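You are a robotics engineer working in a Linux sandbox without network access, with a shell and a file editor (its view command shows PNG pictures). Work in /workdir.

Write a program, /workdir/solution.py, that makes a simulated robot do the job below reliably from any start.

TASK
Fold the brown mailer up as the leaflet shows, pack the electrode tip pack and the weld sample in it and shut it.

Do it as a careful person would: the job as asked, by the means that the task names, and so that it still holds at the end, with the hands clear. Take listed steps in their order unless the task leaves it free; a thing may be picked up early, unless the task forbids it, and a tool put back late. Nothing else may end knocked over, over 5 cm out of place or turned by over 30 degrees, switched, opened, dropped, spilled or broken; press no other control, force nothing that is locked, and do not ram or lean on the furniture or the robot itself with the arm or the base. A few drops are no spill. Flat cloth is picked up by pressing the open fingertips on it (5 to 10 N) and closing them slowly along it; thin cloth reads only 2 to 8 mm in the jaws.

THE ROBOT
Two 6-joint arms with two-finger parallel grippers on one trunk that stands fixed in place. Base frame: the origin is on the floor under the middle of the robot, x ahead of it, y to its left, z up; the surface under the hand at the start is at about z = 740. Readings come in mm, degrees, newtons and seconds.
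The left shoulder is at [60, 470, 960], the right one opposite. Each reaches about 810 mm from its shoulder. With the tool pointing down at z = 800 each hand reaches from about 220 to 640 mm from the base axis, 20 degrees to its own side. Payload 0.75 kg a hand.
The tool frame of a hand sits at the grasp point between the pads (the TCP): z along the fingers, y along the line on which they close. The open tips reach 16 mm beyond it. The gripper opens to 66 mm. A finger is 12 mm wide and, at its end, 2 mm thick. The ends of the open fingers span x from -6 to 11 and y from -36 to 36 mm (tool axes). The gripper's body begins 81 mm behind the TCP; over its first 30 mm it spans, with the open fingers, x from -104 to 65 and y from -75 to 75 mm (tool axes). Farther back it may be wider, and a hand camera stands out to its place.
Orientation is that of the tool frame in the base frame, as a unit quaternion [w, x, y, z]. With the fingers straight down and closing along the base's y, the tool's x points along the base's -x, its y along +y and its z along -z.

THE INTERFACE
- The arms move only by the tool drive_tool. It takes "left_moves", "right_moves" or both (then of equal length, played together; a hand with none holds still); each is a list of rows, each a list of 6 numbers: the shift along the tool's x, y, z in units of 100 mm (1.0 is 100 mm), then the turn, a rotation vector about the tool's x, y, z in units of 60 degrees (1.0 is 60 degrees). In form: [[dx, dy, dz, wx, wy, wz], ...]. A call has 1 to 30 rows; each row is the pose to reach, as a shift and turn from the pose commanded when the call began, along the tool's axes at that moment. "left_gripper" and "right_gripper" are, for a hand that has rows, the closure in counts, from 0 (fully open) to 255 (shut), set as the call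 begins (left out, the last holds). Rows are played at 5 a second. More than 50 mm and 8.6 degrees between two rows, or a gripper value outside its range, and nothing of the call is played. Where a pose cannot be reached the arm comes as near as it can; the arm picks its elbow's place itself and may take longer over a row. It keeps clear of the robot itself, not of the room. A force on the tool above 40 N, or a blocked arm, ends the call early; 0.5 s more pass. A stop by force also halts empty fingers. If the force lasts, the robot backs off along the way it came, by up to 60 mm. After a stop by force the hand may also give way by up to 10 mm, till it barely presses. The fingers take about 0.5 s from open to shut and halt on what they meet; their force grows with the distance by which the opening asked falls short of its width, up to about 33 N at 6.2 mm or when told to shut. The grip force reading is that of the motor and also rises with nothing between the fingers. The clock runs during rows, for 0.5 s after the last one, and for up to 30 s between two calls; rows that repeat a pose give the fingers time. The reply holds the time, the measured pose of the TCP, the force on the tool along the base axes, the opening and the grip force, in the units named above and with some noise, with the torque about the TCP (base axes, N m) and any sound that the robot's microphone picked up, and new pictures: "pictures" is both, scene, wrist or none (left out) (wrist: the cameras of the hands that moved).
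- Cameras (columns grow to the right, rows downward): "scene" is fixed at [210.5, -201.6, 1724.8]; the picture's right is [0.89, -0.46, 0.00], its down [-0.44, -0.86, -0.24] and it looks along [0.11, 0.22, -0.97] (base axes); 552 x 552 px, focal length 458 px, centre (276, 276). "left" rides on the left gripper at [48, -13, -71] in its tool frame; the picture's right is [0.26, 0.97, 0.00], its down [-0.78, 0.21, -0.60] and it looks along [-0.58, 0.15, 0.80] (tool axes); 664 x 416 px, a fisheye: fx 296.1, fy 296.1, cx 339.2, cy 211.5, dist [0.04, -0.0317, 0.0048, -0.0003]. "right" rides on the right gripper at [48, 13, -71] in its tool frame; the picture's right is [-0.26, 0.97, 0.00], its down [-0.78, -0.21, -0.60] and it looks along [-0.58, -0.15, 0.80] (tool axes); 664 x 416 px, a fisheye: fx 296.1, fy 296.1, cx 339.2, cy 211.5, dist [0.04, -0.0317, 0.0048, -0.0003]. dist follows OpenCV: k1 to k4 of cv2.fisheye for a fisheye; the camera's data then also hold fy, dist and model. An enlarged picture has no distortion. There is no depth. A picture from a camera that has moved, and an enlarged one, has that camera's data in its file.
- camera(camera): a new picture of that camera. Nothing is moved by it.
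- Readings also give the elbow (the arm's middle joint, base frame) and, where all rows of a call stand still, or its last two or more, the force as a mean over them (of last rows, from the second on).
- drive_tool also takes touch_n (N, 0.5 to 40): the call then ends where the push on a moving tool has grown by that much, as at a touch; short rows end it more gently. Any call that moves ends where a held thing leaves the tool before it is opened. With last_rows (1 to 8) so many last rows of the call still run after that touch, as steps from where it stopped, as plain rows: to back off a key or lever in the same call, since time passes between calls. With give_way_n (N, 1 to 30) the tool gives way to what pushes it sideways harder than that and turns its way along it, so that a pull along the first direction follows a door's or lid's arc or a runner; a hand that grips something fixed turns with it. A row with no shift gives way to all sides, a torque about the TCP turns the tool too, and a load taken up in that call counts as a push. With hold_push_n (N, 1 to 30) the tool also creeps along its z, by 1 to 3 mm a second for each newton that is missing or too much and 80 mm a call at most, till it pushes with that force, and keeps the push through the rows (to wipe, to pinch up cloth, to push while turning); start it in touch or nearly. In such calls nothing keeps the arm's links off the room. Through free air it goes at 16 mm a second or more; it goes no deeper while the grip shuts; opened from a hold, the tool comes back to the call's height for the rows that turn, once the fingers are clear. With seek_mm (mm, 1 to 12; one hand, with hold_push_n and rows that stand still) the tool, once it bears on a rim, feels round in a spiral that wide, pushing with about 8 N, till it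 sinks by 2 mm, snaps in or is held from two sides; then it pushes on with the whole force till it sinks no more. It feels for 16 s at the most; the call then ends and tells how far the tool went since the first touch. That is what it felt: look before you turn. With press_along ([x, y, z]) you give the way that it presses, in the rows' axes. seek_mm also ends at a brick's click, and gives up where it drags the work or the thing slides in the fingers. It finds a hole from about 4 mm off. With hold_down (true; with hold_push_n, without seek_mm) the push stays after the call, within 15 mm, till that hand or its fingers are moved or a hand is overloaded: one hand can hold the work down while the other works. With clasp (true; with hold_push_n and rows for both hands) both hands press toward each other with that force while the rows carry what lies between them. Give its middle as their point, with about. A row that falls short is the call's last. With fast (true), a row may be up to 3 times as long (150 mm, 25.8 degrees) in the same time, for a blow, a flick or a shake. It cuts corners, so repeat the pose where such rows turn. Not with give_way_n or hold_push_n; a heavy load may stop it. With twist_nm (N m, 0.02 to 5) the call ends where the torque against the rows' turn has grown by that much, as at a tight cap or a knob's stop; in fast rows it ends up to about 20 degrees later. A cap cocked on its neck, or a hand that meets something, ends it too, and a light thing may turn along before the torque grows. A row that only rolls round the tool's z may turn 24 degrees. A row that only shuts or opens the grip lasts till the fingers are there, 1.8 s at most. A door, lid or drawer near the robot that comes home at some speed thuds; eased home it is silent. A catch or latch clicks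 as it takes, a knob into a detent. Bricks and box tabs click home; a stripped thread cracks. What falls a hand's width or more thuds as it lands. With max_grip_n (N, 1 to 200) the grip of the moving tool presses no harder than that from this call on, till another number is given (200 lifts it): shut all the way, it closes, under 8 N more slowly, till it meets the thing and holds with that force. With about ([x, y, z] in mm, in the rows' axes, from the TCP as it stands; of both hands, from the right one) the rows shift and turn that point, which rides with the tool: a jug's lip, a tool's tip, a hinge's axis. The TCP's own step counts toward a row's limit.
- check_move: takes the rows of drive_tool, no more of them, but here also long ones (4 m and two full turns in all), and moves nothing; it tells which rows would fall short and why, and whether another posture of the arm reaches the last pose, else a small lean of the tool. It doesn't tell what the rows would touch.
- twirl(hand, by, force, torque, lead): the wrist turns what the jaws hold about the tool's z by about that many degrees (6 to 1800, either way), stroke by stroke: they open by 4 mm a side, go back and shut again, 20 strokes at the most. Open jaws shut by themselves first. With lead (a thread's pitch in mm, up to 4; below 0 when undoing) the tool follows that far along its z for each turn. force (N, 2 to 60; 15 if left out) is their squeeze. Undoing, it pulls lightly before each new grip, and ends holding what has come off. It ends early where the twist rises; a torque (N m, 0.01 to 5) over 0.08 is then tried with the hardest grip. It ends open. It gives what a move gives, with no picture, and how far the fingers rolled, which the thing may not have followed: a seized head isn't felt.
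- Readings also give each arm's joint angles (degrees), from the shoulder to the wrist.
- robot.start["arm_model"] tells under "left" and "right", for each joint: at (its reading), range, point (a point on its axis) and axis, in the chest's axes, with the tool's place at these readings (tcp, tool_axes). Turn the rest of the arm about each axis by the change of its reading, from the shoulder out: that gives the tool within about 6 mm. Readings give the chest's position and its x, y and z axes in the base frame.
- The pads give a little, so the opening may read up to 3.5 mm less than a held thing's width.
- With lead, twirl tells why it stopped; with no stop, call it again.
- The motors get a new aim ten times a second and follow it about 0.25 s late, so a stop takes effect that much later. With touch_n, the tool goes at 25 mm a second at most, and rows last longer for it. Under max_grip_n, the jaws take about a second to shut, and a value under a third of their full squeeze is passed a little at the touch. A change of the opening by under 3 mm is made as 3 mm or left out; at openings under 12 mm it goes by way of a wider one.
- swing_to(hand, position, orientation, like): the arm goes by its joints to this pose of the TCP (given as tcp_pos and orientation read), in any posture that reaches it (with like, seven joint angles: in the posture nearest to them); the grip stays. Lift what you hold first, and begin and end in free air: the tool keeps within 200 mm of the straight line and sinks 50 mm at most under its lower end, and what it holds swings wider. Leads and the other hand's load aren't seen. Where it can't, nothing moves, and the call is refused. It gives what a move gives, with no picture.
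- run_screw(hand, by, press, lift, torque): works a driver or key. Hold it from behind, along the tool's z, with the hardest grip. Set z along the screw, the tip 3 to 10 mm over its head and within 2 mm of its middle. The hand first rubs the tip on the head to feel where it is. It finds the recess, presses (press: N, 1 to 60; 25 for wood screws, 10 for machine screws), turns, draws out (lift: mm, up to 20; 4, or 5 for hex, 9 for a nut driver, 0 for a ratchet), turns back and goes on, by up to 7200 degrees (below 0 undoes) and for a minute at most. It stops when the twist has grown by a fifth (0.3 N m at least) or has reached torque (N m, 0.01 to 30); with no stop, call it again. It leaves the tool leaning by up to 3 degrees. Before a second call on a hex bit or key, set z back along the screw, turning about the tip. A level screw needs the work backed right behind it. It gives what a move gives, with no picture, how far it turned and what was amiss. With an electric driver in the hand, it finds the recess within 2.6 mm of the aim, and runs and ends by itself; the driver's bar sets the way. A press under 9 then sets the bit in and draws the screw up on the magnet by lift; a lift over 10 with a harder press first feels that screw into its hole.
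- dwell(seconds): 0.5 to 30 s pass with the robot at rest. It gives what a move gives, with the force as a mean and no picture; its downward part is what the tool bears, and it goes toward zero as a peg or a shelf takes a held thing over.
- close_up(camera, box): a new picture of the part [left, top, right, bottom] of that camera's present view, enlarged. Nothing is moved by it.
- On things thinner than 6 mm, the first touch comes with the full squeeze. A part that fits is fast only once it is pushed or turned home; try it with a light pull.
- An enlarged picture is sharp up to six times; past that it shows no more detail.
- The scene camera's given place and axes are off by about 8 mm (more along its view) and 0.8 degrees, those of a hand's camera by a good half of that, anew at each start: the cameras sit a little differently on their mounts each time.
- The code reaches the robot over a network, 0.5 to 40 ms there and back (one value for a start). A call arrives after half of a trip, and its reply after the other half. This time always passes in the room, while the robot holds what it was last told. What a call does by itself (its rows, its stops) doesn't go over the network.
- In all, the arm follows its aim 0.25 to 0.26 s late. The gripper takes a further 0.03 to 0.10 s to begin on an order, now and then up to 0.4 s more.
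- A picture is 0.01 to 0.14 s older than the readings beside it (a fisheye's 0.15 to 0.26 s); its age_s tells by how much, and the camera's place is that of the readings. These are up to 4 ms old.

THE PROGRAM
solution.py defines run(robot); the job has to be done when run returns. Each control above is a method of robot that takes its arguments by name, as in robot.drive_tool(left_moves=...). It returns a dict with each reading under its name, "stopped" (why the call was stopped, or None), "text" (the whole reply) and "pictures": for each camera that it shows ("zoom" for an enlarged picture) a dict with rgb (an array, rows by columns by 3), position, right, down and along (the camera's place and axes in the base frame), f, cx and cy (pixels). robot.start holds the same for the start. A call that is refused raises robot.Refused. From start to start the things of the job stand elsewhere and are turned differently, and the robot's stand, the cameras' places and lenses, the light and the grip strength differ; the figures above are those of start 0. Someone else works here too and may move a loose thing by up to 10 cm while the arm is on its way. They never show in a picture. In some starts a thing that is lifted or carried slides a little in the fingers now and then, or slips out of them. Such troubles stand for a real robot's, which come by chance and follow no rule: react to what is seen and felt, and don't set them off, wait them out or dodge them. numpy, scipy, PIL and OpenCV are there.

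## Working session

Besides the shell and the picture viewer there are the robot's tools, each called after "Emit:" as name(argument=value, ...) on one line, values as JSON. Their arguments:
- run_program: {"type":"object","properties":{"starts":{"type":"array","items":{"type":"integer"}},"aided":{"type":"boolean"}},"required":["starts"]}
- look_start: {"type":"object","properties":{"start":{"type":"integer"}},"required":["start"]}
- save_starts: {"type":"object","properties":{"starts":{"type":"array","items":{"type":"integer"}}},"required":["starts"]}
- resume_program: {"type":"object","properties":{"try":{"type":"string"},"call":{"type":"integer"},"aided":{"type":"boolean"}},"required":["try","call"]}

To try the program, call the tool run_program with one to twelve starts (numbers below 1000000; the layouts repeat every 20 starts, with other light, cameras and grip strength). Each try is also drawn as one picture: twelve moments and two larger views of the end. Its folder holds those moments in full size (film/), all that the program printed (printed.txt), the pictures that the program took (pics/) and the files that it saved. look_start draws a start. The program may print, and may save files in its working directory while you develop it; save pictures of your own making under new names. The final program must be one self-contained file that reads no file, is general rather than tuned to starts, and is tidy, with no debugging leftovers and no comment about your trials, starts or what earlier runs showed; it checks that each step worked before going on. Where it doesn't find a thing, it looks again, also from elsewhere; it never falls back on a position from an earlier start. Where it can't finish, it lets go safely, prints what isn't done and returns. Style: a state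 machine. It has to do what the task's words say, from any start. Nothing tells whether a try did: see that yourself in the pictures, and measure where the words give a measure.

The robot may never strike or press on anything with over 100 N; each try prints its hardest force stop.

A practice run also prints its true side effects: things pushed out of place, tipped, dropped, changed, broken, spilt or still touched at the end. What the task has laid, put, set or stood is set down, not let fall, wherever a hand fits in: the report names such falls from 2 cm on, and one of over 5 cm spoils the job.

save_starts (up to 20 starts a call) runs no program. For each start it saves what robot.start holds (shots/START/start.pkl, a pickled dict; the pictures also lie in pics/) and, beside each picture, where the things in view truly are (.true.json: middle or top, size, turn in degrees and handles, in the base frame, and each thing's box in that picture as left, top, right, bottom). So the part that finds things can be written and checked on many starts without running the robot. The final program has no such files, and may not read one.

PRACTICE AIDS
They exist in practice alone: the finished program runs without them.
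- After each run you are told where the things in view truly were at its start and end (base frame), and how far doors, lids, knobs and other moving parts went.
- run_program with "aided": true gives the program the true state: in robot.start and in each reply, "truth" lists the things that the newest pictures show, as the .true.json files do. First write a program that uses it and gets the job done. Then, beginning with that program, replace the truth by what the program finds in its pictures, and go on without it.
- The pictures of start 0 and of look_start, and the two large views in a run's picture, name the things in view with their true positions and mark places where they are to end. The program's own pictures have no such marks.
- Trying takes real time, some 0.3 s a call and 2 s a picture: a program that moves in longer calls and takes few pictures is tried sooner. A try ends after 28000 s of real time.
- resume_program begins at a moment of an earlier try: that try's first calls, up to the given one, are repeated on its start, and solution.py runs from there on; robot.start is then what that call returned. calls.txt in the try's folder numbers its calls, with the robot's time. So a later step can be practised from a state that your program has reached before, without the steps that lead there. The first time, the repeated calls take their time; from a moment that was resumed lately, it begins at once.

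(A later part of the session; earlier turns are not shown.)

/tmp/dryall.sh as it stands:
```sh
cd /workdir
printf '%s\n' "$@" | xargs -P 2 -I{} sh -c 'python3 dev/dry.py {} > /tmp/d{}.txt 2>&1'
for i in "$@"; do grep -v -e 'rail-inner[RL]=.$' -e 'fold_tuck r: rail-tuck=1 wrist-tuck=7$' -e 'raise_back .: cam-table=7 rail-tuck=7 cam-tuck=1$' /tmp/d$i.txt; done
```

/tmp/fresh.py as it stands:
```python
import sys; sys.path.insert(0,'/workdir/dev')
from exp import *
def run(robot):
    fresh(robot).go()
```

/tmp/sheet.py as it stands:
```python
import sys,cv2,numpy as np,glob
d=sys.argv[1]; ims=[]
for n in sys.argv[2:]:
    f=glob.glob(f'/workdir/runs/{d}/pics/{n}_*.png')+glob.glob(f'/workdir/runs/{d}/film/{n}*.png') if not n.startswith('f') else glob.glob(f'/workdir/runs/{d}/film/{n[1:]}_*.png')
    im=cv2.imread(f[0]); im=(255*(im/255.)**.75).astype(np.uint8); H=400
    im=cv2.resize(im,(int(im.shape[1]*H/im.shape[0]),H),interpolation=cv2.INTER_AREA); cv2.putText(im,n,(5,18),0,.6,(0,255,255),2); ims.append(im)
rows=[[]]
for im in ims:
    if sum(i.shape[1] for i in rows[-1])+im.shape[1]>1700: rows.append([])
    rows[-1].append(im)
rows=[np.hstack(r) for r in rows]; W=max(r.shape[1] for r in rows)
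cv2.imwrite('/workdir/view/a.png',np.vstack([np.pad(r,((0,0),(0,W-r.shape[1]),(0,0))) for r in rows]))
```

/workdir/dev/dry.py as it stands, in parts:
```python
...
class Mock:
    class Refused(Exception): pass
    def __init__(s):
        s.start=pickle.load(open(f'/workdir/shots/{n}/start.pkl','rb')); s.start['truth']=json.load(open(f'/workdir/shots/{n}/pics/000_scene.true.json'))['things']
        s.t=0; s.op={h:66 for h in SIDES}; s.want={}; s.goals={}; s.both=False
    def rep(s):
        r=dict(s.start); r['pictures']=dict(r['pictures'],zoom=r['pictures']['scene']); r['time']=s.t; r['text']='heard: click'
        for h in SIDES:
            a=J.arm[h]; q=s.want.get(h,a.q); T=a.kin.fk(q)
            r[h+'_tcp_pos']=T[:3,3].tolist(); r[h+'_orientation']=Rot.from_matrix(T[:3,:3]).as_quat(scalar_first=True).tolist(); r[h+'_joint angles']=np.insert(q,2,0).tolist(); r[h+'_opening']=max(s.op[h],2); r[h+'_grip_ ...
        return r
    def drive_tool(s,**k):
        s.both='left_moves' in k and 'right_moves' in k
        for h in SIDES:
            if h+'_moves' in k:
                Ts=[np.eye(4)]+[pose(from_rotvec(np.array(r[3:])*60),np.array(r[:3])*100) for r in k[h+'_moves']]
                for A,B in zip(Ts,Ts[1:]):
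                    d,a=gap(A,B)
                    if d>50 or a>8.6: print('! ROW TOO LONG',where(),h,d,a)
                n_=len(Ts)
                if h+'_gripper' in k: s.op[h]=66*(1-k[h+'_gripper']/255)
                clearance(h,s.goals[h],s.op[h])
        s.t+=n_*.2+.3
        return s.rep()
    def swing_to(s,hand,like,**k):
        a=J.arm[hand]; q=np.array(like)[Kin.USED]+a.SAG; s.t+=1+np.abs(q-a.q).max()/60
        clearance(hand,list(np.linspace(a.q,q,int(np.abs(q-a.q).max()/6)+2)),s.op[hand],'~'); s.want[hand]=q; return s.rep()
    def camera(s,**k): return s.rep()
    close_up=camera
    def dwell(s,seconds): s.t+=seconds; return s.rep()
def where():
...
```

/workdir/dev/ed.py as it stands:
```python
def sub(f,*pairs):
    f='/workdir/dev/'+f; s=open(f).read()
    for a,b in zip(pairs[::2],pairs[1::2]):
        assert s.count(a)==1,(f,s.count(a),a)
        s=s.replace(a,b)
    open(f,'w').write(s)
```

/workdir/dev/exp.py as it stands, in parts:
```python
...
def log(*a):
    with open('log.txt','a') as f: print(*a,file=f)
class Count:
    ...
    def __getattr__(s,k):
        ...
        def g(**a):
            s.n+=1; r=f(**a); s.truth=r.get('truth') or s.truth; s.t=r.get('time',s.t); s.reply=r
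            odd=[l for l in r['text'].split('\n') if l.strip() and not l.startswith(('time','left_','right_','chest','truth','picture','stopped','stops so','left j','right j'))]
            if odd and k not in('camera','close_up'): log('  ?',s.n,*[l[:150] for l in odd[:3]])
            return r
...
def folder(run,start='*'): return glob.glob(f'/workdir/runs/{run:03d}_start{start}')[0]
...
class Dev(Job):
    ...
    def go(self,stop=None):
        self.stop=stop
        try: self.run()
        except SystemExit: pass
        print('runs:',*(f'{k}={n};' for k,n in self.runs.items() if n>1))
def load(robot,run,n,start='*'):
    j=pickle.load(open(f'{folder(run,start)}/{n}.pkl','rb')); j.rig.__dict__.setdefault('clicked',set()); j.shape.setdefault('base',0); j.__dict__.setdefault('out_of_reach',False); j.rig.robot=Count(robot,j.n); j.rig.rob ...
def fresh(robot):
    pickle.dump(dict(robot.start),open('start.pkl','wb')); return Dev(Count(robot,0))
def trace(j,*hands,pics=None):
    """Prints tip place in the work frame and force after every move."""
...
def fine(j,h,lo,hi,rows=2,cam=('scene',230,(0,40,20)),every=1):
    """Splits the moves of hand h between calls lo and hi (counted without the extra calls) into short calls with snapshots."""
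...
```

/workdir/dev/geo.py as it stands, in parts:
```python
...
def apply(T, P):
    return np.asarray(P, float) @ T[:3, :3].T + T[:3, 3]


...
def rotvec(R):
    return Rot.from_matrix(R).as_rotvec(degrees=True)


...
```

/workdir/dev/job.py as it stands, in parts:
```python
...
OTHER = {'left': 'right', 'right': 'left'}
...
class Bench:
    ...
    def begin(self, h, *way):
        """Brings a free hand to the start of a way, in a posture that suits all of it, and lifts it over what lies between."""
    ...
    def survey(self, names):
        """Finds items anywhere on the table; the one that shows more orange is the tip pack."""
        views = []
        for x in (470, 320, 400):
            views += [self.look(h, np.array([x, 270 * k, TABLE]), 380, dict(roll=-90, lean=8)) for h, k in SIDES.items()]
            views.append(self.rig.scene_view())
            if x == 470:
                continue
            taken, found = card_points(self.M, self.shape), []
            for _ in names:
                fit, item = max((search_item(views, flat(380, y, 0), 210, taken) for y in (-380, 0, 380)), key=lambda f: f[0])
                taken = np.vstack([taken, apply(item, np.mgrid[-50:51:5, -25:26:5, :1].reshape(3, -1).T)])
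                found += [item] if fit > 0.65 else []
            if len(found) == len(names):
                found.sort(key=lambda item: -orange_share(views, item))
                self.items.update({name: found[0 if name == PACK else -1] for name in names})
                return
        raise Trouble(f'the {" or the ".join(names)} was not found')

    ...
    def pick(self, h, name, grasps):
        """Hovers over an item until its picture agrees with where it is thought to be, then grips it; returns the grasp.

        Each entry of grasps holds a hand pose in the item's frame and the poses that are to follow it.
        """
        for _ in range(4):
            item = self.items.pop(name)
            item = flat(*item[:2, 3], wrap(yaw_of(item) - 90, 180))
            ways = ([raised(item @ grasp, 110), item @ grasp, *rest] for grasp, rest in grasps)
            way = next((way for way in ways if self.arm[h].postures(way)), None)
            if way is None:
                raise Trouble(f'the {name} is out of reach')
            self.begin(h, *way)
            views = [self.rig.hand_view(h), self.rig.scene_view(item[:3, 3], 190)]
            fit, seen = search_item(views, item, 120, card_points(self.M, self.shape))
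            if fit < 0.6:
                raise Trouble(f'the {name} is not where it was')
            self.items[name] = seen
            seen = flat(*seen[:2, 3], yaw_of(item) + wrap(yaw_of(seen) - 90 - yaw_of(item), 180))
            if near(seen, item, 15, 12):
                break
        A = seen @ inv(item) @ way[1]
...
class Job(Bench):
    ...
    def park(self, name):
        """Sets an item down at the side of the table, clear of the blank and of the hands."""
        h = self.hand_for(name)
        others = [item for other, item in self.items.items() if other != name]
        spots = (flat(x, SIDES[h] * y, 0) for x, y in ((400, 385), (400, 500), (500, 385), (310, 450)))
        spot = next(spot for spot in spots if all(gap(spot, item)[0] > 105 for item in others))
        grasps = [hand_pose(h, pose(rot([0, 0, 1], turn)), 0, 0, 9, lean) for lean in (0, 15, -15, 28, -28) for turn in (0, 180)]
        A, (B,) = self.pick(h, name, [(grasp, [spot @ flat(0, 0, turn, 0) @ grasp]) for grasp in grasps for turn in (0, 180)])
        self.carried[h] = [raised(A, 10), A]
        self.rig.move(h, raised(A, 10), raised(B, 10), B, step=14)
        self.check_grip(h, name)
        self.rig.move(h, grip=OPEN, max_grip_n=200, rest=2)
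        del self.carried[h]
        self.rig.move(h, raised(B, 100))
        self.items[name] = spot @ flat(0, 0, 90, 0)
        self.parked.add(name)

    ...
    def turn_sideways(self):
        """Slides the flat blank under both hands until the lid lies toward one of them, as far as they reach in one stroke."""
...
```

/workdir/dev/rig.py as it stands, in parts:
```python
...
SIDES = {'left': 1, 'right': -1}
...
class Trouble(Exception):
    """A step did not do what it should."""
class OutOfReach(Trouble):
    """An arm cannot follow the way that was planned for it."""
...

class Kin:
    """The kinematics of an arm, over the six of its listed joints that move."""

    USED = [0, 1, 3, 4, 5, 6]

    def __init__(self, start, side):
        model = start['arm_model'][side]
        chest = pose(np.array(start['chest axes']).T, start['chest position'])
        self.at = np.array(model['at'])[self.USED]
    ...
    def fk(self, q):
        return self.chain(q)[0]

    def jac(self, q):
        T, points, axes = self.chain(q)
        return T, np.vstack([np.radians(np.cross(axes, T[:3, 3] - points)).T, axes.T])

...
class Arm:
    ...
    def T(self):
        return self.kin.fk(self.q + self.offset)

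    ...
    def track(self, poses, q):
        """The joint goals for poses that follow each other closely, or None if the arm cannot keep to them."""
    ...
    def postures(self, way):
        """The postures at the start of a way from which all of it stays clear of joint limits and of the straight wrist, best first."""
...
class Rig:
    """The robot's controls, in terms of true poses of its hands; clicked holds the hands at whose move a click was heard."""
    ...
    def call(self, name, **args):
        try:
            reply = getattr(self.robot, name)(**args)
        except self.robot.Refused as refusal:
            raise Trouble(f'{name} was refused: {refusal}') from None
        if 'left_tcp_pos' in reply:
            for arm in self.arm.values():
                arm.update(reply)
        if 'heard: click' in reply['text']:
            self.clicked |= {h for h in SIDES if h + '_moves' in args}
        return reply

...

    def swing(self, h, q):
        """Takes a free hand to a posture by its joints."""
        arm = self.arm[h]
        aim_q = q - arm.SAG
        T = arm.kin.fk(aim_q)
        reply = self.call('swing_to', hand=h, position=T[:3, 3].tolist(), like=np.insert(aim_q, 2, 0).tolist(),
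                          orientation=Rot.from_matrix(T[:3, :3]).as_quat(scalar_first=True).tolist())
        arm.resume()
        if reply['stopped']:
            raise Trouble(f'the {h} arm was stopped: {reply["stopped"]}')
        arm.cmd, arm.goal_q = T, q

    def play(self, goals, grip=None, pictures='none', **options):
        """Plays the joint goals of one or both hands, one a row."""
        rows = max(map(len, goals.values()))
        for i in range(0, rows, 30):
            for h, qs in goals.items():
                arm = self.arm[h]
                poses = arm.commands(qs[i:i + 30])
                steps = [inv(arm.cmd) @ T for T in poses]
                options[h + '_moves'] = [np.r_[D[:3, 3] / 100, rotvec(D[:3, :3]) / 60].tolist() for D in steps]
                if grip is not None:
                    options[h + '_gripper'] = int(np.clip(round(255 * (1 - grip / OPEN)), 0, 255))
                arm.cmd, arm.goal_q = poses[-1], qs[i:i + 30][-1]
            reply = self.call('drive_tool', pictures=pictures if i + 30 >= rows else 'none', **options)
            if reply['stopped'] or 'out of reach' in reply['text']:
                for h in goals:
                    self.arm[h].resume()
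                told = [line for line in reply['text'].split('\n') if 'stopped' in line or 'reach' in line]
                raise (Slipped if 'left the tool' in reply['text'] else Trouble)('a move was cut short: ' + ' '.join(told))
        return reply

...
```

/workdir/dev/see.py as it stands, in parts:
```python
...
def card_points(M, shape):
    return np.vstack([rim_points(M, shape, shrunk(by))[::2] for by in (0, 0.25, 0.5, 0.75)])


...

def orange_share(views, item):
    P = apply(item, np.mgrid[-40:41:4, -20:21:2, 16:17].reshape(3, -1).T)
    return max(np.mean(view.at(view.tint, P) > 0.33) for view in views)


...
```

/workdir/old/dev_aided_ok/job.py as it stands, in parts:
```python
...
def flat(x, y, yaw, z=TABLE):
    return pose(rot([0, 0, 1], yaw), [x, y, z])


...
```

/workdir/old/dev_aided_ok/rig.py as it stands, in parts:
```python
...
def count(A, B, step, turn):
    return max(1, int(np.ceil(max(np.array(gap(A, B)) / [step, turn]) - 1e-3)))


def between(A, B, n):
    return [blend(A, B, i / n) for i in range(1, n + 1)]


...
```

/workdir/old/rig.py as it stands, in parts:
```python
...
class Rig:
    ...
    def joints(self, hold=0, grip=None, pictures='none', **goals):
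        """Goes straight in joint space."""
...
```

```bash
cd /workdir; python3 - <<'E'
import sys; sys.path.insert(0,'dev')
from ed import sub
sub('rig.py', '''class Kin:''', '''def rows_to(start, poses):
    """Poses as the robot's rows, which count from the pose that was commanded last."""
    return [np.r_[D[:3, 3] / 100, rotvec(D[:3, :3]) / 60].tolist() for D in inv(start) @ np.array(poses)]


class Kin:''',
"""                steps = [inv(arm.cmd) @ T for T in poses]
                options[h + '_moves'] = [np.r_[D[:3, 3] / 100, rotvec(D[:3, :3]) / 60].tolist() for D in steps]
""", """                options[h + '_moves'] = rows_to(arm.cmd, poses)
""",
'''    def play(self''', '''    def can_follow(self, h, way):
        """Asks the robot whether a hand would keep clear of its body on the first stretch of a way."""
        arm = self.arm[h]
        qs = arm.track([T for A, B in zip([arm.goal, *way], way) for T in between(A, B, count(A, B, 50, 12))][:30], arm.goal_q)
        if qs is None:
            return False
        rows = rows_to(arm.cmd, [arm.kin.fk(q - arm.SAG) for q in qs])
        return 'fall short' not in self.call('check_move', **{h + '_moves': rows})['text']

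    def play(self''')
sub('job.py', """            way = next((way for way in ways if self.arm[h].postures(way)), None)
            if way is None:
                raise Trouble(f'the {name} is out of reach')
            self.begin(h, *way)
""", """            for way in ways:
                with suppress(OutOfReach):
                    self.begin(h, *way)
                    if self.rig.can_follow(h, way[1:]):
                        break
            else:
                raise Trouble(f'the {name} is out of reach')
""")
sub('dry.py', "    close_up=camera\n", "    close_up=check_move=camera\n")
sub('exp.py', "k not in('camera','close_up')", "k not in('camera','close_up') and 'every row' not in r['text']")
E
cat > solution.py <<'E'
import sys; sys.path.insert(0,'/workdir/dev')
from exp import *
def run(robot):
    j=fresh(robot); os_=Rig.swing
    def swing(s,h,q):
        a=s.arm[h]; q0=a.goal_q.copy()
        try: os_(s,h,q)
        except Trouble as t:
            log('REFUSED',h,q0,q,t); log(*(a.kin.fk(x)[:3,3].round() for x in np.linspace(q0,q,9))); log('other',s.arm[OTHER[h]].T[:3,3])
            for x in np.linspace(q0,q,3)[1:]:
                try: os_(s,h,x); log('ok',a.q)
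                except Trouble as t: log('again',t)
            raise SystemExit
    Rig.swing=swing
    j.go(stop='weld')
E
```

```text
(no output)
```

Emit:
run_program(starts=[16], aided=true)

```text
start 16: the program ran to its end; ended at 81 s after 65 calls; force stops 0; side effects: none; picture: runs/068_start16/film.png
truly, at the start (base frame, mm): brown mailer middle [330.0, 90.0, 741.0], turned -170.0 degrees; electrode tip pack middle [297.0, -230.0, 748.0], turned -178.0 degrees; brown mailer inside top [330.0, 86.0, 743.0], turned -170.0 degrees; weld sample middle [362.0, 414.0, 748.0], turned 175.0 degrees; brown mailer front wall middle [317.0, 164.0, 741.0], turned to 0.0 degrees (shut 90.0, open 0.0); brown mailer right lid wing middle [264.0, -73.0, 741.0], turned to 0.0 degrees (shut 90.0, open 0.0); brown mailer right back ear middle [244.0, 0.0, 741.0], turned to 0.0 degrees (shut 90.0, open 0.0); brown mailer left front ear middle [415.0, 180.0, 741.0], turned to -0.0 degrees (shut 90.0, open 0.0); brown mailer back wall middle [343.0, 15.0, 741.0], turned to -0.0 degrees (shut 90.0, open 0.0); brown mailer lid middle [356.0, -57.0, 741.0], turned to -0.0 degrees (shut 90.0, open 0.0); brown mailer right outer wall middle [219.0, 70.0, 741.0], turned to -0.0 degrees (shut 90.0, open 0.0); brown mailer tuck flap middle [368.0, -126.0, 741.0], turned to -0.0 degrees (shut 90.0, open 0.0); brown mailer right front ear middle [218.0, 145.0, 741.0], turned to -0.0 degrees (shut 90.0, open 0.0); brown mailer right wall top middle [187.0, 65.0, 741.0], turned to -0.0 degrees (shut 90.0, open 0.0); brown mailer left outer wall middle [440.0, 109.0, 741.0], turned to -0.0 degrees (shut 90.0, open 0.0); brown mailer left lid wing middle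 [447.0, -41.0, 741.0], turned to 0.0 degrees (shut 90.0, open 0.0)
truly, at the end (base frame, mm): brown mailer middle [330.0, 90.0, 741.0], turned -170.0 degrees; electrode tip pack middle [297.0, -230.0, 748.0], turned -178.0 degrees; brown mailer inside top [330.0, 86.0, 743.0], turned -170.0 degrees; weld sample middle [362.0, 414.0, 748.0], turned 175.0 degrees; brown mailer left front ear middle [415.0, 180.0, 741.0], turned to -0.0 degrees (shut 90.0, open 0.0); brown mailer front wall middle [317.0, 164.0, 741.0], turned to 0.0 degrees (shut 90.0, open 0.0); brown mailer tuck flap middle [368.0, -126.0, 741.0], turned to -0.0 degrees (shut 90.0, open 0.0); brown mailer right front ear middle [218.0, 145.0, 741.0], turned to -0.0 degrees (shut 90.0, open 0.0); brown mailer left outer wall middle [440.0, 109.0, 741.0], turned to -0.0 degrees (shut 90.0, open 0.0); brown mailer left wall top middle [472.0, 115.0, 741.0], turned to -0.0 degrees (shut 90.0, open 0.0); brown mailer left inner wall middle [503.0, 120.0, 741.0], turned to -0.0 degrees (shut 90.0, open 0.0); brown mailer right lid wing middle [264.0, -73.0, 741.0], turned to 0.0 degrees (shut 90.0, open 0.0); brown mailer lid middle [356.0, -57.0, 741.0], turned to -0.0 degrees (shut 90.0, open 0.0); brown mailer right outer wall middle [219.0, 70.0, 741.0], turned to -0.0 degrees (shut 90.0, open 0.0); brown mailer left lid wing middle [447.0, -41.0, 741.0], turned to 0.0 degrees (shut 90.0, open 0.0); brown mailer left back ear middle [441.0, 34.0, 741.0], turned to 0.0 degrees (shut 90.0, open 0.0)
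truly, parts that move: brown mailer front wall turns from 90 (shut) to 0 (open) degrees: 0 at the start, 0 to 0 on the way, 0 at the end; brown mailer right lid wing turns from 90 (shut) to 0 (open) degrees: 0 at the start, 0 to 0 on the way, 0 at the end; brown mailer right back ear turns from 90 (shut) to 0 (open) degrees: 0 at the start, 0 to 0 on the way, 0 at the end; brown mailer left front ear turns from 90 (shut) to 0 (open) degrees: -0 at the start, -0 to -0 on the way, -0 at the end; brown mailer back wall turns from 90 (shut) to 0 (open) degrees: -0 at the start, -0 to -0 on the way, -0 at the end; brown mailer lid turns from 90 (shut) to 0 (open) degrees: -0 at the start, -0 to -0 on the way, -0 at the end; brown mailer right outer wall turns from 90 (shut) to 0 (open) degrees: -0 at the start, -0 to -0 on the way, -0 at the end; brown mailer tuck flap turns from 90 (shut) to 0 (open) degrees: -0 at the start, -0 to -0 on the way, -0 at the end
calibrate the cameras
runs:
```

```bash
cd /workdir; cat runs/068_start16/log.txt | cut -c1-900
```

```text
[0 0s] calibrate the cameras
gauge (328,89,-170) [-1.5 -1.6] [ 0.1  0.3 -0.4  0.   0.7  2.3] [ 0.4  0.2  0.1 -1.2 -0.1  2. ]
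```

```bash
cd /workdir; sed -n 1,24p runs/066_start16/calls.txt | tr '\n' ';'; echo; sed -n 1,24p runs/068_start16/calls.txt | tr '\n' ';'; python3 - <<'E'
import sys; sys.path.insert(0,'/workdir/dev')
from exp import *
for run in (66,68):
    print()
    import json
    for f in sorted(glob.glob(folder(run,16)+'/pics/0[0-3]*_left.json')): print(f[-13:],np.array(json.load(open(f))['position']).round(),np.array(json.load(open(f))['along']).round(2).tolist())
E
```

```text
1 2.4 s swing_to;2 5.1 s swing_to;3 5.2 s camera;4 5.4 s close_up;5 7.2 s swing_to;6 8.2 s dwell;7 8.2 s camera;8 10.3 s swing_to;9 11.3 s dwell;10 11.3 s camera;11 13.4 s swing_to;12 14.4 s dwell;13 14.4 s camera;14 16.5 s swing_to;15 17.5 s dwell;16 17.6 s camera;17 18.9 s swing_to;18 20.1 s drive_tool;19 22.7 s drive_tool;20 23.8 s drive_tool;21 26.3 s drive_tool;22 28.1 s swing_to;23 29.4 s swing_to;24 29.4 s camera;
1 2.4 s swing_to;2 5.0 s swing_to;3 5.1 s camera;4 5.3 s close_up;5 7.0 s swing_to;6 8.1 s dwell;7 8.1 s camera;8 10.1 s swing_to;9 11.1 s dwell;10 11.2 s camera;11 13.1 s swing_to;12 14.2 s dwell;13 14.2 s camera;14 16.2 s swing_to;15 17.3 s dwell;16 17.3 s camera;17 18.6 s swing_to;18 22.0 s swing_to;19 23.3 s swing_to;20 24.4 s dwell;21 24.4 s camera;22 27.1 s swing_to;23 28.1 s dwell;24 28.2 s camera;
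000_left.json [ 289.  235. 1124.] [0.57, 0.16, -0.8]
008_left.json [ 350.  177. 1009.] [0.16, -0.74, -0.65]
012_left.json [353. 198. 885.] [0.16, -0.94, -0.31]
015_left.json [357. 213. 821.] [0.14, -0.99, 0.02]
019_left.json [424. 217. 849.] [-0.01, -0.96, -0.27]
034_left.json [ 349.  179. 1007.] [0.16, -0.75, -0.65]
038_left.json [353. 201. 886.] [0.15, -0.94, -0.31]

000_left.json [ 289.  235. 1124.] [0.57, 0.16, -0.8]
008_left.json [ 349.  176. 1010.] [0.16, -0.74, -0.66]
012_left.json [353. 197. 886.] [0.15, -0.94, -0.31]
015_left.json [357. 213. 821.] [0.14, -0.99, 0.02]
019_left.json [424. 217. 849.] [-0.01, -0.96, -0.27]
025_left.json [313. 194. 851.] [0.21, -0.97, -0.15]
029_left.json [293.  60. 954.] [0.6, 0.0, -0.8]
032_left.json [197.  26. 898.] [0.9, 0.12, -0.41]
037_left.json [292. 198. 877.] [0.6, -0.54, -0.59]
```

```bash
cd /workdir; python3 - <<'E'
import sys; sys.path.insert(0,'dev')
from ed import sub
sub('rig.py', '''    def swing(self, h, q):
        """Takes a free hand to a posture by its joints."""
        arm = self.arm[h]
        aim_q = q - arm.SAG
        T = arm.kin.fk(aim_q)
        reply = self.call('swing_to', hand=h, position=T[:3, 3].tolist(), like=np.insert(aim_q, 2, 0).tolist(),
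                          orientation=Rot.from_matrix(T[:3, :3]).as_quat(scalar_first=True).tolist())
''', '''    def swing(self, h, q, halvings=2):
        """Takes a free hand to a posture by its joints; a swing that the robot refuses is made in halves."""
        arm = self.arm[h]
        aim_q = q - arm.SAG
        T = arm.kin.fk(aim_q)
        try:
            reply = self.call('swing_to', hand=h, position=T[:3, 3].tolist(), like=np.insert(aim_q, 2, 0).tolist(),
                              orientation=Rot.from_matrix(T[:3, :3]).as_quat(scalar_first=True).tolist())
        except OutOfReach:
            if not halvings:
                raise
            self.swing(h, (arm.goal_q + q) / 2, halvings - 1)
            return self.swing(h, q, halvings - 1)
''', "raise Trouble(f'{name} was refused", "raise OutOfReach(f'{name} was refused")
sub('exp.py', "s.n+=1; r=f(**a);", """
            try: r=f(**a)
            except s.Refused as e: log('  REFUSED',s.n,k,e); raise
            s.n+=1;""".lstrip())
E
grep -n "def look" -A16 dev/job.py | head -30
cat > solution.py <<'E'
import sys; sys.path.insert(0,'/workdir/dev')
from exp import *
def run(robot):
    j=load(robot,66,163,19); trace(j,'left','right'); fine(j,'left',169,169,2,('scene',330,(0,0,0)))
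    j.go(stop='see the')
E
```

```text
75:    def look(self, h, target, far, tilt):
76-        """Points a hand's camera at a place, or as near it as the arm reaches, from that far away and takes a picture."""
77-        for aside in (0, 60, 120):
78-            T = hand_pose(h, BENCH, 0, 0, 0, **tilt)
79-            spot = self.arm[h].mount[:3, 3] + far * unit([-0.3, 0, 1])
80-            T[:3, 3] = target + [-aside / 2, SIDES[h] * aside, 0] - T[:3, :3] @ spot
81-            T = raised(T, max(TABLE + 70 - T[2, 3], 0))
82-            if near(T, self.arm[h].goal, 20, 2):
83-                break
84-            if self.arm[h].postures([T]):
85-                self.begin(h, T)
86-                break
87-        return self.rig.hand_view(h)
88-
89-    def locate(self, hands=SIDES, guesses=({},), doubtful=()):
90-        """Measures where the mailer is and how its panels stand; after a poor fit the hands look from elsewhere and farther round."""
91-        middle = apply(self.M, [0, 0, 30])
```

Emit:
resume_program(try="066_start19", call=163)

```text
start 19: the program ran to its end; ended at 205 s after 18 calls; force stops 1, the hardest at 40 N; side effects: none; picture: runs/069_start19/film.png
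truly, at the start (base frame, mm): brown mailer middle [380.0, 157.0, 741.0], turned -113.0 degrees; electrode tip pack middle [461.0, -301.0, 748.0], turned -13.0 degrees; brown mailer inside top [384.0, 156.0, 743.0], turned -113.0 degrees; weld sample middle [371.0, 424.0, 748.0], turned 120.0 degrees; brown mailer right inner wall middle [312.0, -5.0, 741.0], turned to -0.0 degrees (shut 90.0, open 0.0); brown mailer right wall top middle [324.0, 24.0, 741.0], turned to -0.0 degrees (shut 90.0, open 0.0); brown mailer right outer wall middle [337.0, 53.0, 741.0], turned to -0.0 degrees (shut 90.0, open 0.0); brown mailer right front ear middle [274.0, 94.0, 741.0], turned to -0.0 degrees (shut 90.0, open 0.0); brown mailer right back ear middle [410.0, 36.0, 741.0], turned to 0.0 degrees (shut 90.0, open 0.0); brown mailer left front ear middle [351.0, 278.0, 741.0], turned to -0.0 degrees (shut 90.0, open 0.0); brown mailer left outer wall middle [424.0, 261.0, 741.0], turned to -0.0 degrees (shut 90.0, open 0.0); brown mailer left wall top middle [436.0, 291.0, 741.0], turned to -0.0 degrees (shut 90.0, open 0.0); brown mailer right lid wing middle [482.0, 14.0, 741.0], turned to 0.0 degrees (shut 90.0, open 0.0); brown mailer left inner wall middle [449.0, 320.0, 741.0], turned to -0.0 degrees (shut 90.0, open 0.0); brown mailer front wall middle [311.0, 186.0, 741.0], turned to 0.0 degrees (shut 90.0, open 0.0); brown mailer back wall middle [450.0, 128.0, 741.0], turned to -0.0 degrees (shut 90.0, open 0.0)
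truly, at the end (base frame, mm): brown mailer middle [373.0, 131.0, 742.0], turned -127.0 degrees; electrode tip pack middle [398.0, -387.0, 748.0], turned -90.0 degrees; brown mailer inside top [376.0, 128.0, 743.0], turned -127.0 degrees; weld sample middle [412.0, 366.0, 748.0], turned 94.0 degrees; brown mailer right back ear middle [371.0, 6.0, 742.0], turned to 0.1 degrees (shut 90.0, open 0.0); brown mailer right lid wing middle [435.0, -33.0, 742.0], turned to 0.1 degrees (shut 90.0, open 0.0); brown mailer left front ear middle [374.0, 255.0, 742.0], turned to 1.2 degrees (shut 90.0, open 0.0); brown mailer left outer wall middle [441.0, 220.0, 742.0], turned to 0.0 degrees (shut 90.0, open 0.0); brown mailer right outer wall middle [305.0, 41.0, 742.0], turned to 0.1 degrees (shut 90.0, open 0.0); brown mailer back wall middle [433.0, 85.0, 741.0], turned to 0.0 degrees (shut 90.0, open 0.0); brown mailer lid middle [492.0, 40.0, 742.0], turned to 0.0 degrees (shut 90.0, open 0.0); brown mailer front wall middle [313.0, 176.0, 742.0], turned to 0.0 degrees (shut 90.0, open 0.0); brown mailer left wall top middle [460.0, 246.0, 742.0], turned to -0.0 degrees (shut 90.0, open 0.0); brown mailer right wall top middle [285.0, 15.0, 742.0], turned to 0.0 degrees (shut 90.0, open 0.0); brown mailer left inner wall middle [479.0, 271.0, 742.0], turned to 0.0 degrees (shut 90.0, open 0.0); brown mailer right inner wall middle [266.0, -10.0, 742.0], turned to 0.0 degrees (shut 90.0, open 0.0)
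truly, parts that move: brown mailer right inner wall turns from 90 (shut) to 0 (open) degrees: -0 at the start, -0 to -0 on the way, 0 at the end; brown mailer right wall top turns from 90 (shut) to 0 (open) degrees: -0 at the start, -0 to -0 on the way, 0 at the end; brown mailer right outer wall turns from 90 (shut) to 0 (open) degrees: -0 at the start, -0 to 0.2 on the way, 0.1 at the end; brown mailer right front ear turns from 90 (shut) to 0 (open) degrees: -0 at the start, -0 to -0 on the way, -0 at the end; brown mailer right back ear turns from 90 (shut) to 0 (open) degrees: 0 at the start, 0 to 0.1 on the way, 0.1 at the end; brown mailer left front ear turns from 90 (shut) to 0 (open) degrees: -0 at the start, -0 to 1.2 on the way, 1.2 at the end; brown mailer left outer wall turns from 90 (shut) to 0 (open) degrees: -0 at the start, -0.1 to -0 on the way, 0 at the end; brown mailer left wall top turns from 90 (shut) to 0 (open) degrees: -0 at the start, -0.1 to -0 on the way, -0 at the end
turn the blank sideways
trying to turn the blank sideways: a move was cut short: stopped in row 2 (left hand): the force on the tool passed its limit at 40 N (the readings are from after the stop); the commanded pose is now the measured one
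runs: put the weld sample aside=2; put the electrode tip pack aside=2;
```

```bash
cd /workdir; cat runs/069_start19/log.txt | cut -c1-200
```

```text
[163 0s] turn the blank sideways
166 l [-68  51  18] e[4 1 0] F[-5  2  5] o0 r [ 76 -49  15] e[ 1  1 -3] F[-11 -12   6] o0
167 l [-68  51   8] e[4 1 2] F[-9  4 11] o0 r [ 78 -47   9] e[3 3 3] F[-3 -4  5] o0
168 l [-69  51   8] e[3 1 2] F[ 5 -1 13] o0 r [ 76 -49   9] e[1 1 3] F[15 15  5] o0
169 l [-66  49   8] e[ 1 -1  2] F[-11   7  18] o0 r [ 73 -62   9] e[1 1 3] F[13 14  2] o0
[170] 169.0
171 l [-60  46   8] e[ 1 -1  2] F[-9  5 16] o0 r [ 69 -75   9] e[2 1 3] F[12 14  1] o0
[172] 169.2
173 l [-54  45   8] e[ 1 -1  2] F[-12   6  18] o0 r [ 66 -86   8] e[4 1 2] F[12 12  2] o0
[174] 169.4
175 l [-47  43   8] e[ 2 -1  2] F[-10   5  19] o0 r [ 61 -99   9] e[4 0 3] F[13 12  0] o0
[176] 169.6
177 l [-46  42   8] e[0 0 0] F[-1 -1  1] o0 r [  60 -100   10] e[0 0 0] F[-7 -8  2] o0
   TROUBLE 177 a move was cut short: stopped in row 2 (left hand): the force on the tool passed its limit at 40 N (the readings are from after the stop); the commanded pose is now the measured one
178 l [-45  43   8] e[0 0 0] F[ 2 -1  1] o25 r [  60 -100   11] e[0 0 0] F[-7 -7  2] o0
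179 l [-68  91  98] e[-3  1 -1] F[-1  0 -8] o25 r [  61 -100   11] e[0 0 0] F[-6 -6  1] o0
180 l [-69  91  99] e[-3  1  0] F[ 0  1 -7] o25 r [  61 -100   11] e[0 0 1] F[-8 -7  4] o25
181 l [-68  91 100] e[-2  2  1] F[ 1 -1 -5] o25 r [  80 -149   96] e[ 0 -1 -6] F[ 8  9 -6] o25
```

View /workdir/view/a.png

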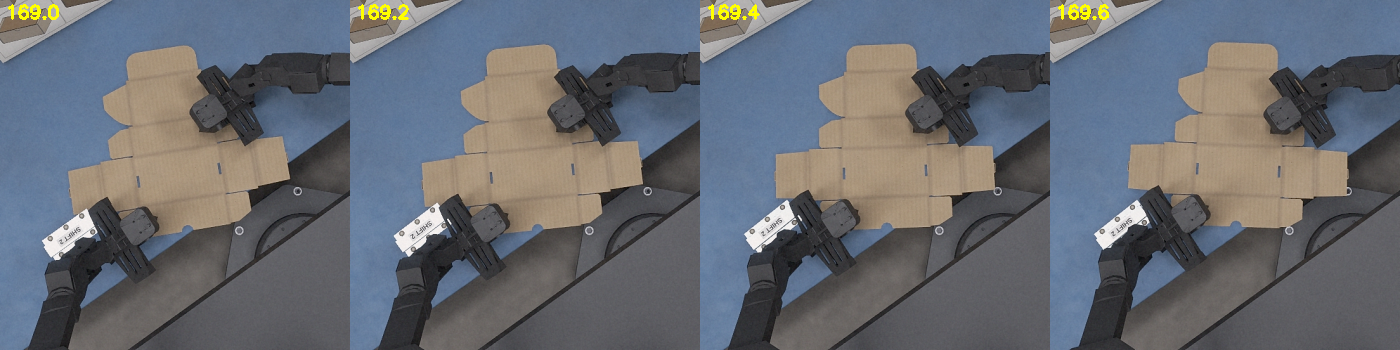

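```bash
cd /workdir; python3 - <<'E'
import sys; sys.path.insert(0,'/workdir/dev')
from exp import *
class R: Refused=Exception; start=None
import os; os.chdir('/tmp/dry')
j=load(R,66,163,19)
class Nop:
    def __getattr__(s,k): return lambda *a,**k:None
def begin(h,*way):
    a=j.arm[h]; q=a.postures(way)[0]; Q=a.track(way[1:],q)
    print(h); 
    for T,x in list(zip(way[1:],Q))[:13]: print('  ',T[:3,3].round(),x.round(),np.linalg.svd(a.kin.jac(x)[1]*np.array([1,1,1,3,3,3])[:,None])[1][-1].round(2))
j.begin=begin; j.rig=Nop(); j.turn_sideways()
E
```

```text
left
   [337. 243. 758.] [  19.   28.  132.   87.   39. -151.] 0.81
   [341. 240. 758.] [  19.   29.  131.   86.   39. -150.] 0.81
   [346. 237. 758.] [  20.   29.  130.   86.   39. -149.] 0.81
   [351. 233. 758.] [  20.   30.  129.   85.   39. -147.] 0.81
   [356. 228. 758.] [  20.   30.  127.   84.   39. -146.] 0.82
   [362. 223. 758.] [  21.   31.  126.   83.   39. -144.] 0.82
   [367. 217. 758.] [  22.   31.  124.   82.   39. -142.] 0.82
   [372. 211. 758.] [  22.   32.  122.   82.   39. -140.] 0.82
   [378. 203. 758.] [  23.   33.  120.   81.   39. -138.] 0.82
   [383. 196. 758.] [  24.   33.  119.   80.   38. -137.] 0.82
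   [389. 187. 758.] [  25.   34.  117.   79.   38. -134.] 0.82
   [394. 178. 758.] [  26.   35.  115.   78.   38. -132.] 0.81
   [399. 169. 758.] [  27.   36.  113.   77.   38. -130.] 0.81
right
   [433.  73. 758.] [ 49.  61.  56.  41.  38. -69.] 0.79
   [424.  63. 758.] [ 49.  58.  63.  44.  36. -73.] 0.78
   [416.  53. 758.] [ 49.  56.  68.  47.  34. -77.] 0.75
   [406.  43. 758.] [ 49.  53.  73.  50.  32. -80.] 0.72
   [397.  35. 758.] [ 49.  51.  78.  53.  31. -84.] 0.69
   [388.  27. 758.] [ 49.  49.  82.  57.  29. -87.] 0.65
   [378.  19. 758.] [ 49.  48.  86.  60.  28. -91.] 0.62
   [369.  12. 758.] [ 50.  46.  89.  63.  27. -94.] 0.6
   [359.   6. 758.] [ 50.  45.  92.  66.  26. -98.] 0.57
   [349.   1. 758.] [  51.   43.   95.   70.   25. -101.] 0.55
   [340.  -4. 758.] [  51.   42.   98.   73.   25. -104.] 0.53
   [331.  -9. 758.] [  52.   41.  101.   76.   24. -107.] 0.51
   [322. -12. 758.] [  52.   40.  103.   79.   23. -110.] 0.49
```

```bash
cd /workdir; python3 - <<'E'
import json
for t in json.load(open('shots/19/pics/000_scene.true.json'))['things']:
    if t['name'] in('weld sample','electrode tip pack'): print(t)
E
python3 /tmp/sheet.py 069_start19 170 176 >/dev/null 2>&1; ls runs/069_start19/pics runs/069_start19/film
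```

```text
{'name': 'electrode tip pack', 'centre': [461.0, -301.0, 748.0], 'size': [90.0, 50.0, 16.0], 'yaw': -13.0, 'tilt': 0, 'foot_top_z': [740.0, 756.0], 'box': [354, 176, 384, 212]}
{'name': 'weld sample', 'centre': [371.0, 424.0, 748.0], 'size': [100.0, 48.0, 16.0], 'yaw': 120.0, 'tilt': 0, 'foot_top_z': [740.0, 756.0]}
runs/069_start19/film:
00_0s.png
01_17s.png
02_31s.png
03_51s.png
04_72s.png
05_84s.png
06_102s.png
07_115s.png
08_137s.png
09_162s.png
10_181s.png
11_205s.png

runs/069_start19/pics:
190_zoom.json
190_zoom.png
198_zoom.json
198_zoom.png
200_zoom.json
200_zoom.png
202_zoom.json
202_zoom.png
204_zoom.json
204_zoom.png
```

```bash
cd /workdir; python3 - <<'E'
import cv2,numpy as np
ims=[]
for n in ('198','202','204'):
    im=cv2.imread(f'runs/069_start19/pics/{n}_zoom.png'); H,W=im.shape[:2]; c=im[int(H*.45):int(H*.9),int(W*.05):int(W*.55)]
    ims.append(cv2.resize((255*(c/255.)**.6).astype('u1'),(560,504),interpolation=cv2.INTER_CUBIC))
cv2.imwrite('view/a.png',np.hstack(ims))
E
```

```text
(no output)
```

View /workdir/view/a.png

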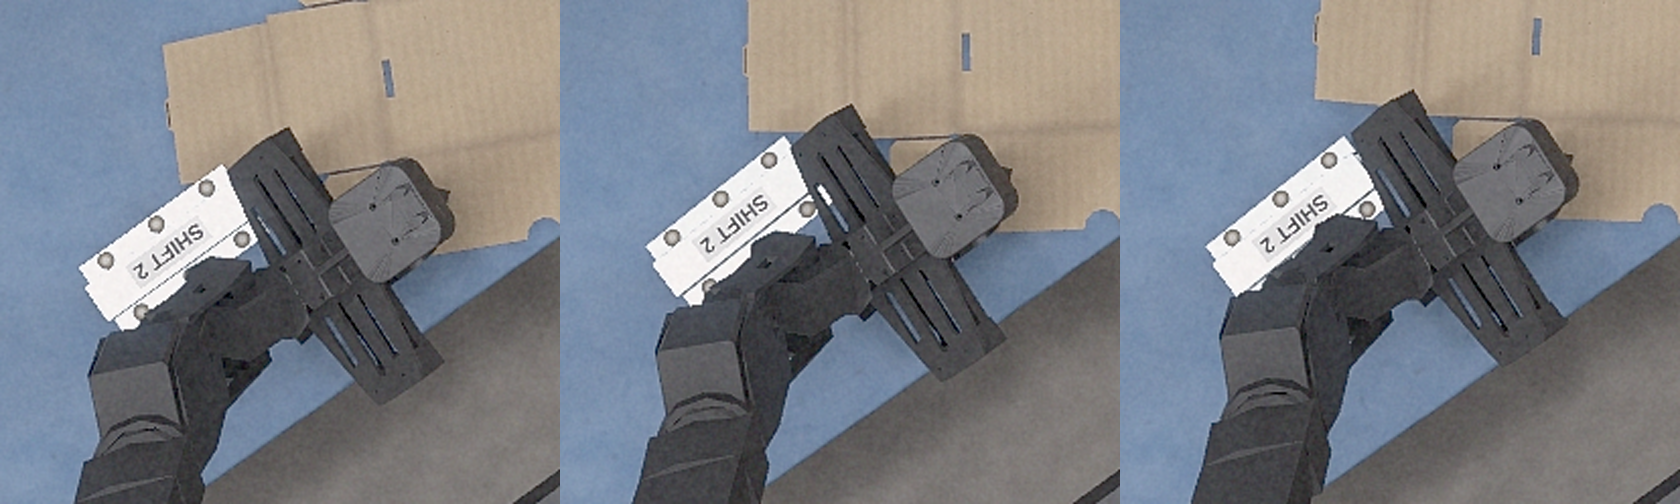

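```bash
cd /workdir; python3 - <<'E'
import sys; sys.path.insert(0,'dev')
from ed import sub
sub('see.py', '''def orange_share''', '''def item_points(item):
    return apply(item, np.mgrid[-50:51:5, -25:26:5, :1].reshape(3, -1).T)


def orange_share''')
sub('job.py', "apply(item, np.mgrid[-50:51:5, -25:26:5, :1].reshape(3, -1).T)])", "item_points(item)])",
"""        others = [item for other, item in self.items.items() if other != name]
        spots = (flat(x, SIDES[h] * y, 0) for x, y in ((400, 385), (400, 500), (500, 385), (310, 450)))
        spot = next(spot for spot in spots if all(gap(spot, item)[0] > 105 for item in others))
""", """        taken = np.vstack([card_points(self.M, self.shape), *(item_points(item) for other, item in self.items.items() if other != name)])
        spots = (flat(x, SIDES[h] * y, 0) for x, y in ((400, 385), (400, 430), (400, 480), (500, 385), (310, 450), (400, 540)))
        spot = max(spots, key=lambda spot: min(85, np.linalg.norm(taken - spot[:3, 3], axis=1).min()))
""")
E
cp /tmp/fresh.py solution.py; time bash /tmp/dryall.sh 19 2 5 18 10 13 | grep -v -e 'drag' -e 'fold_tuck' -e 'raise_back .:'
```

```text
19 729s
2 723s
5 721s
   park/pick r: rail-plate=13
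18 729s
10 728s
13 731s
real	1m37.342s
user	3m10.907s
sys	0m1.661s
```

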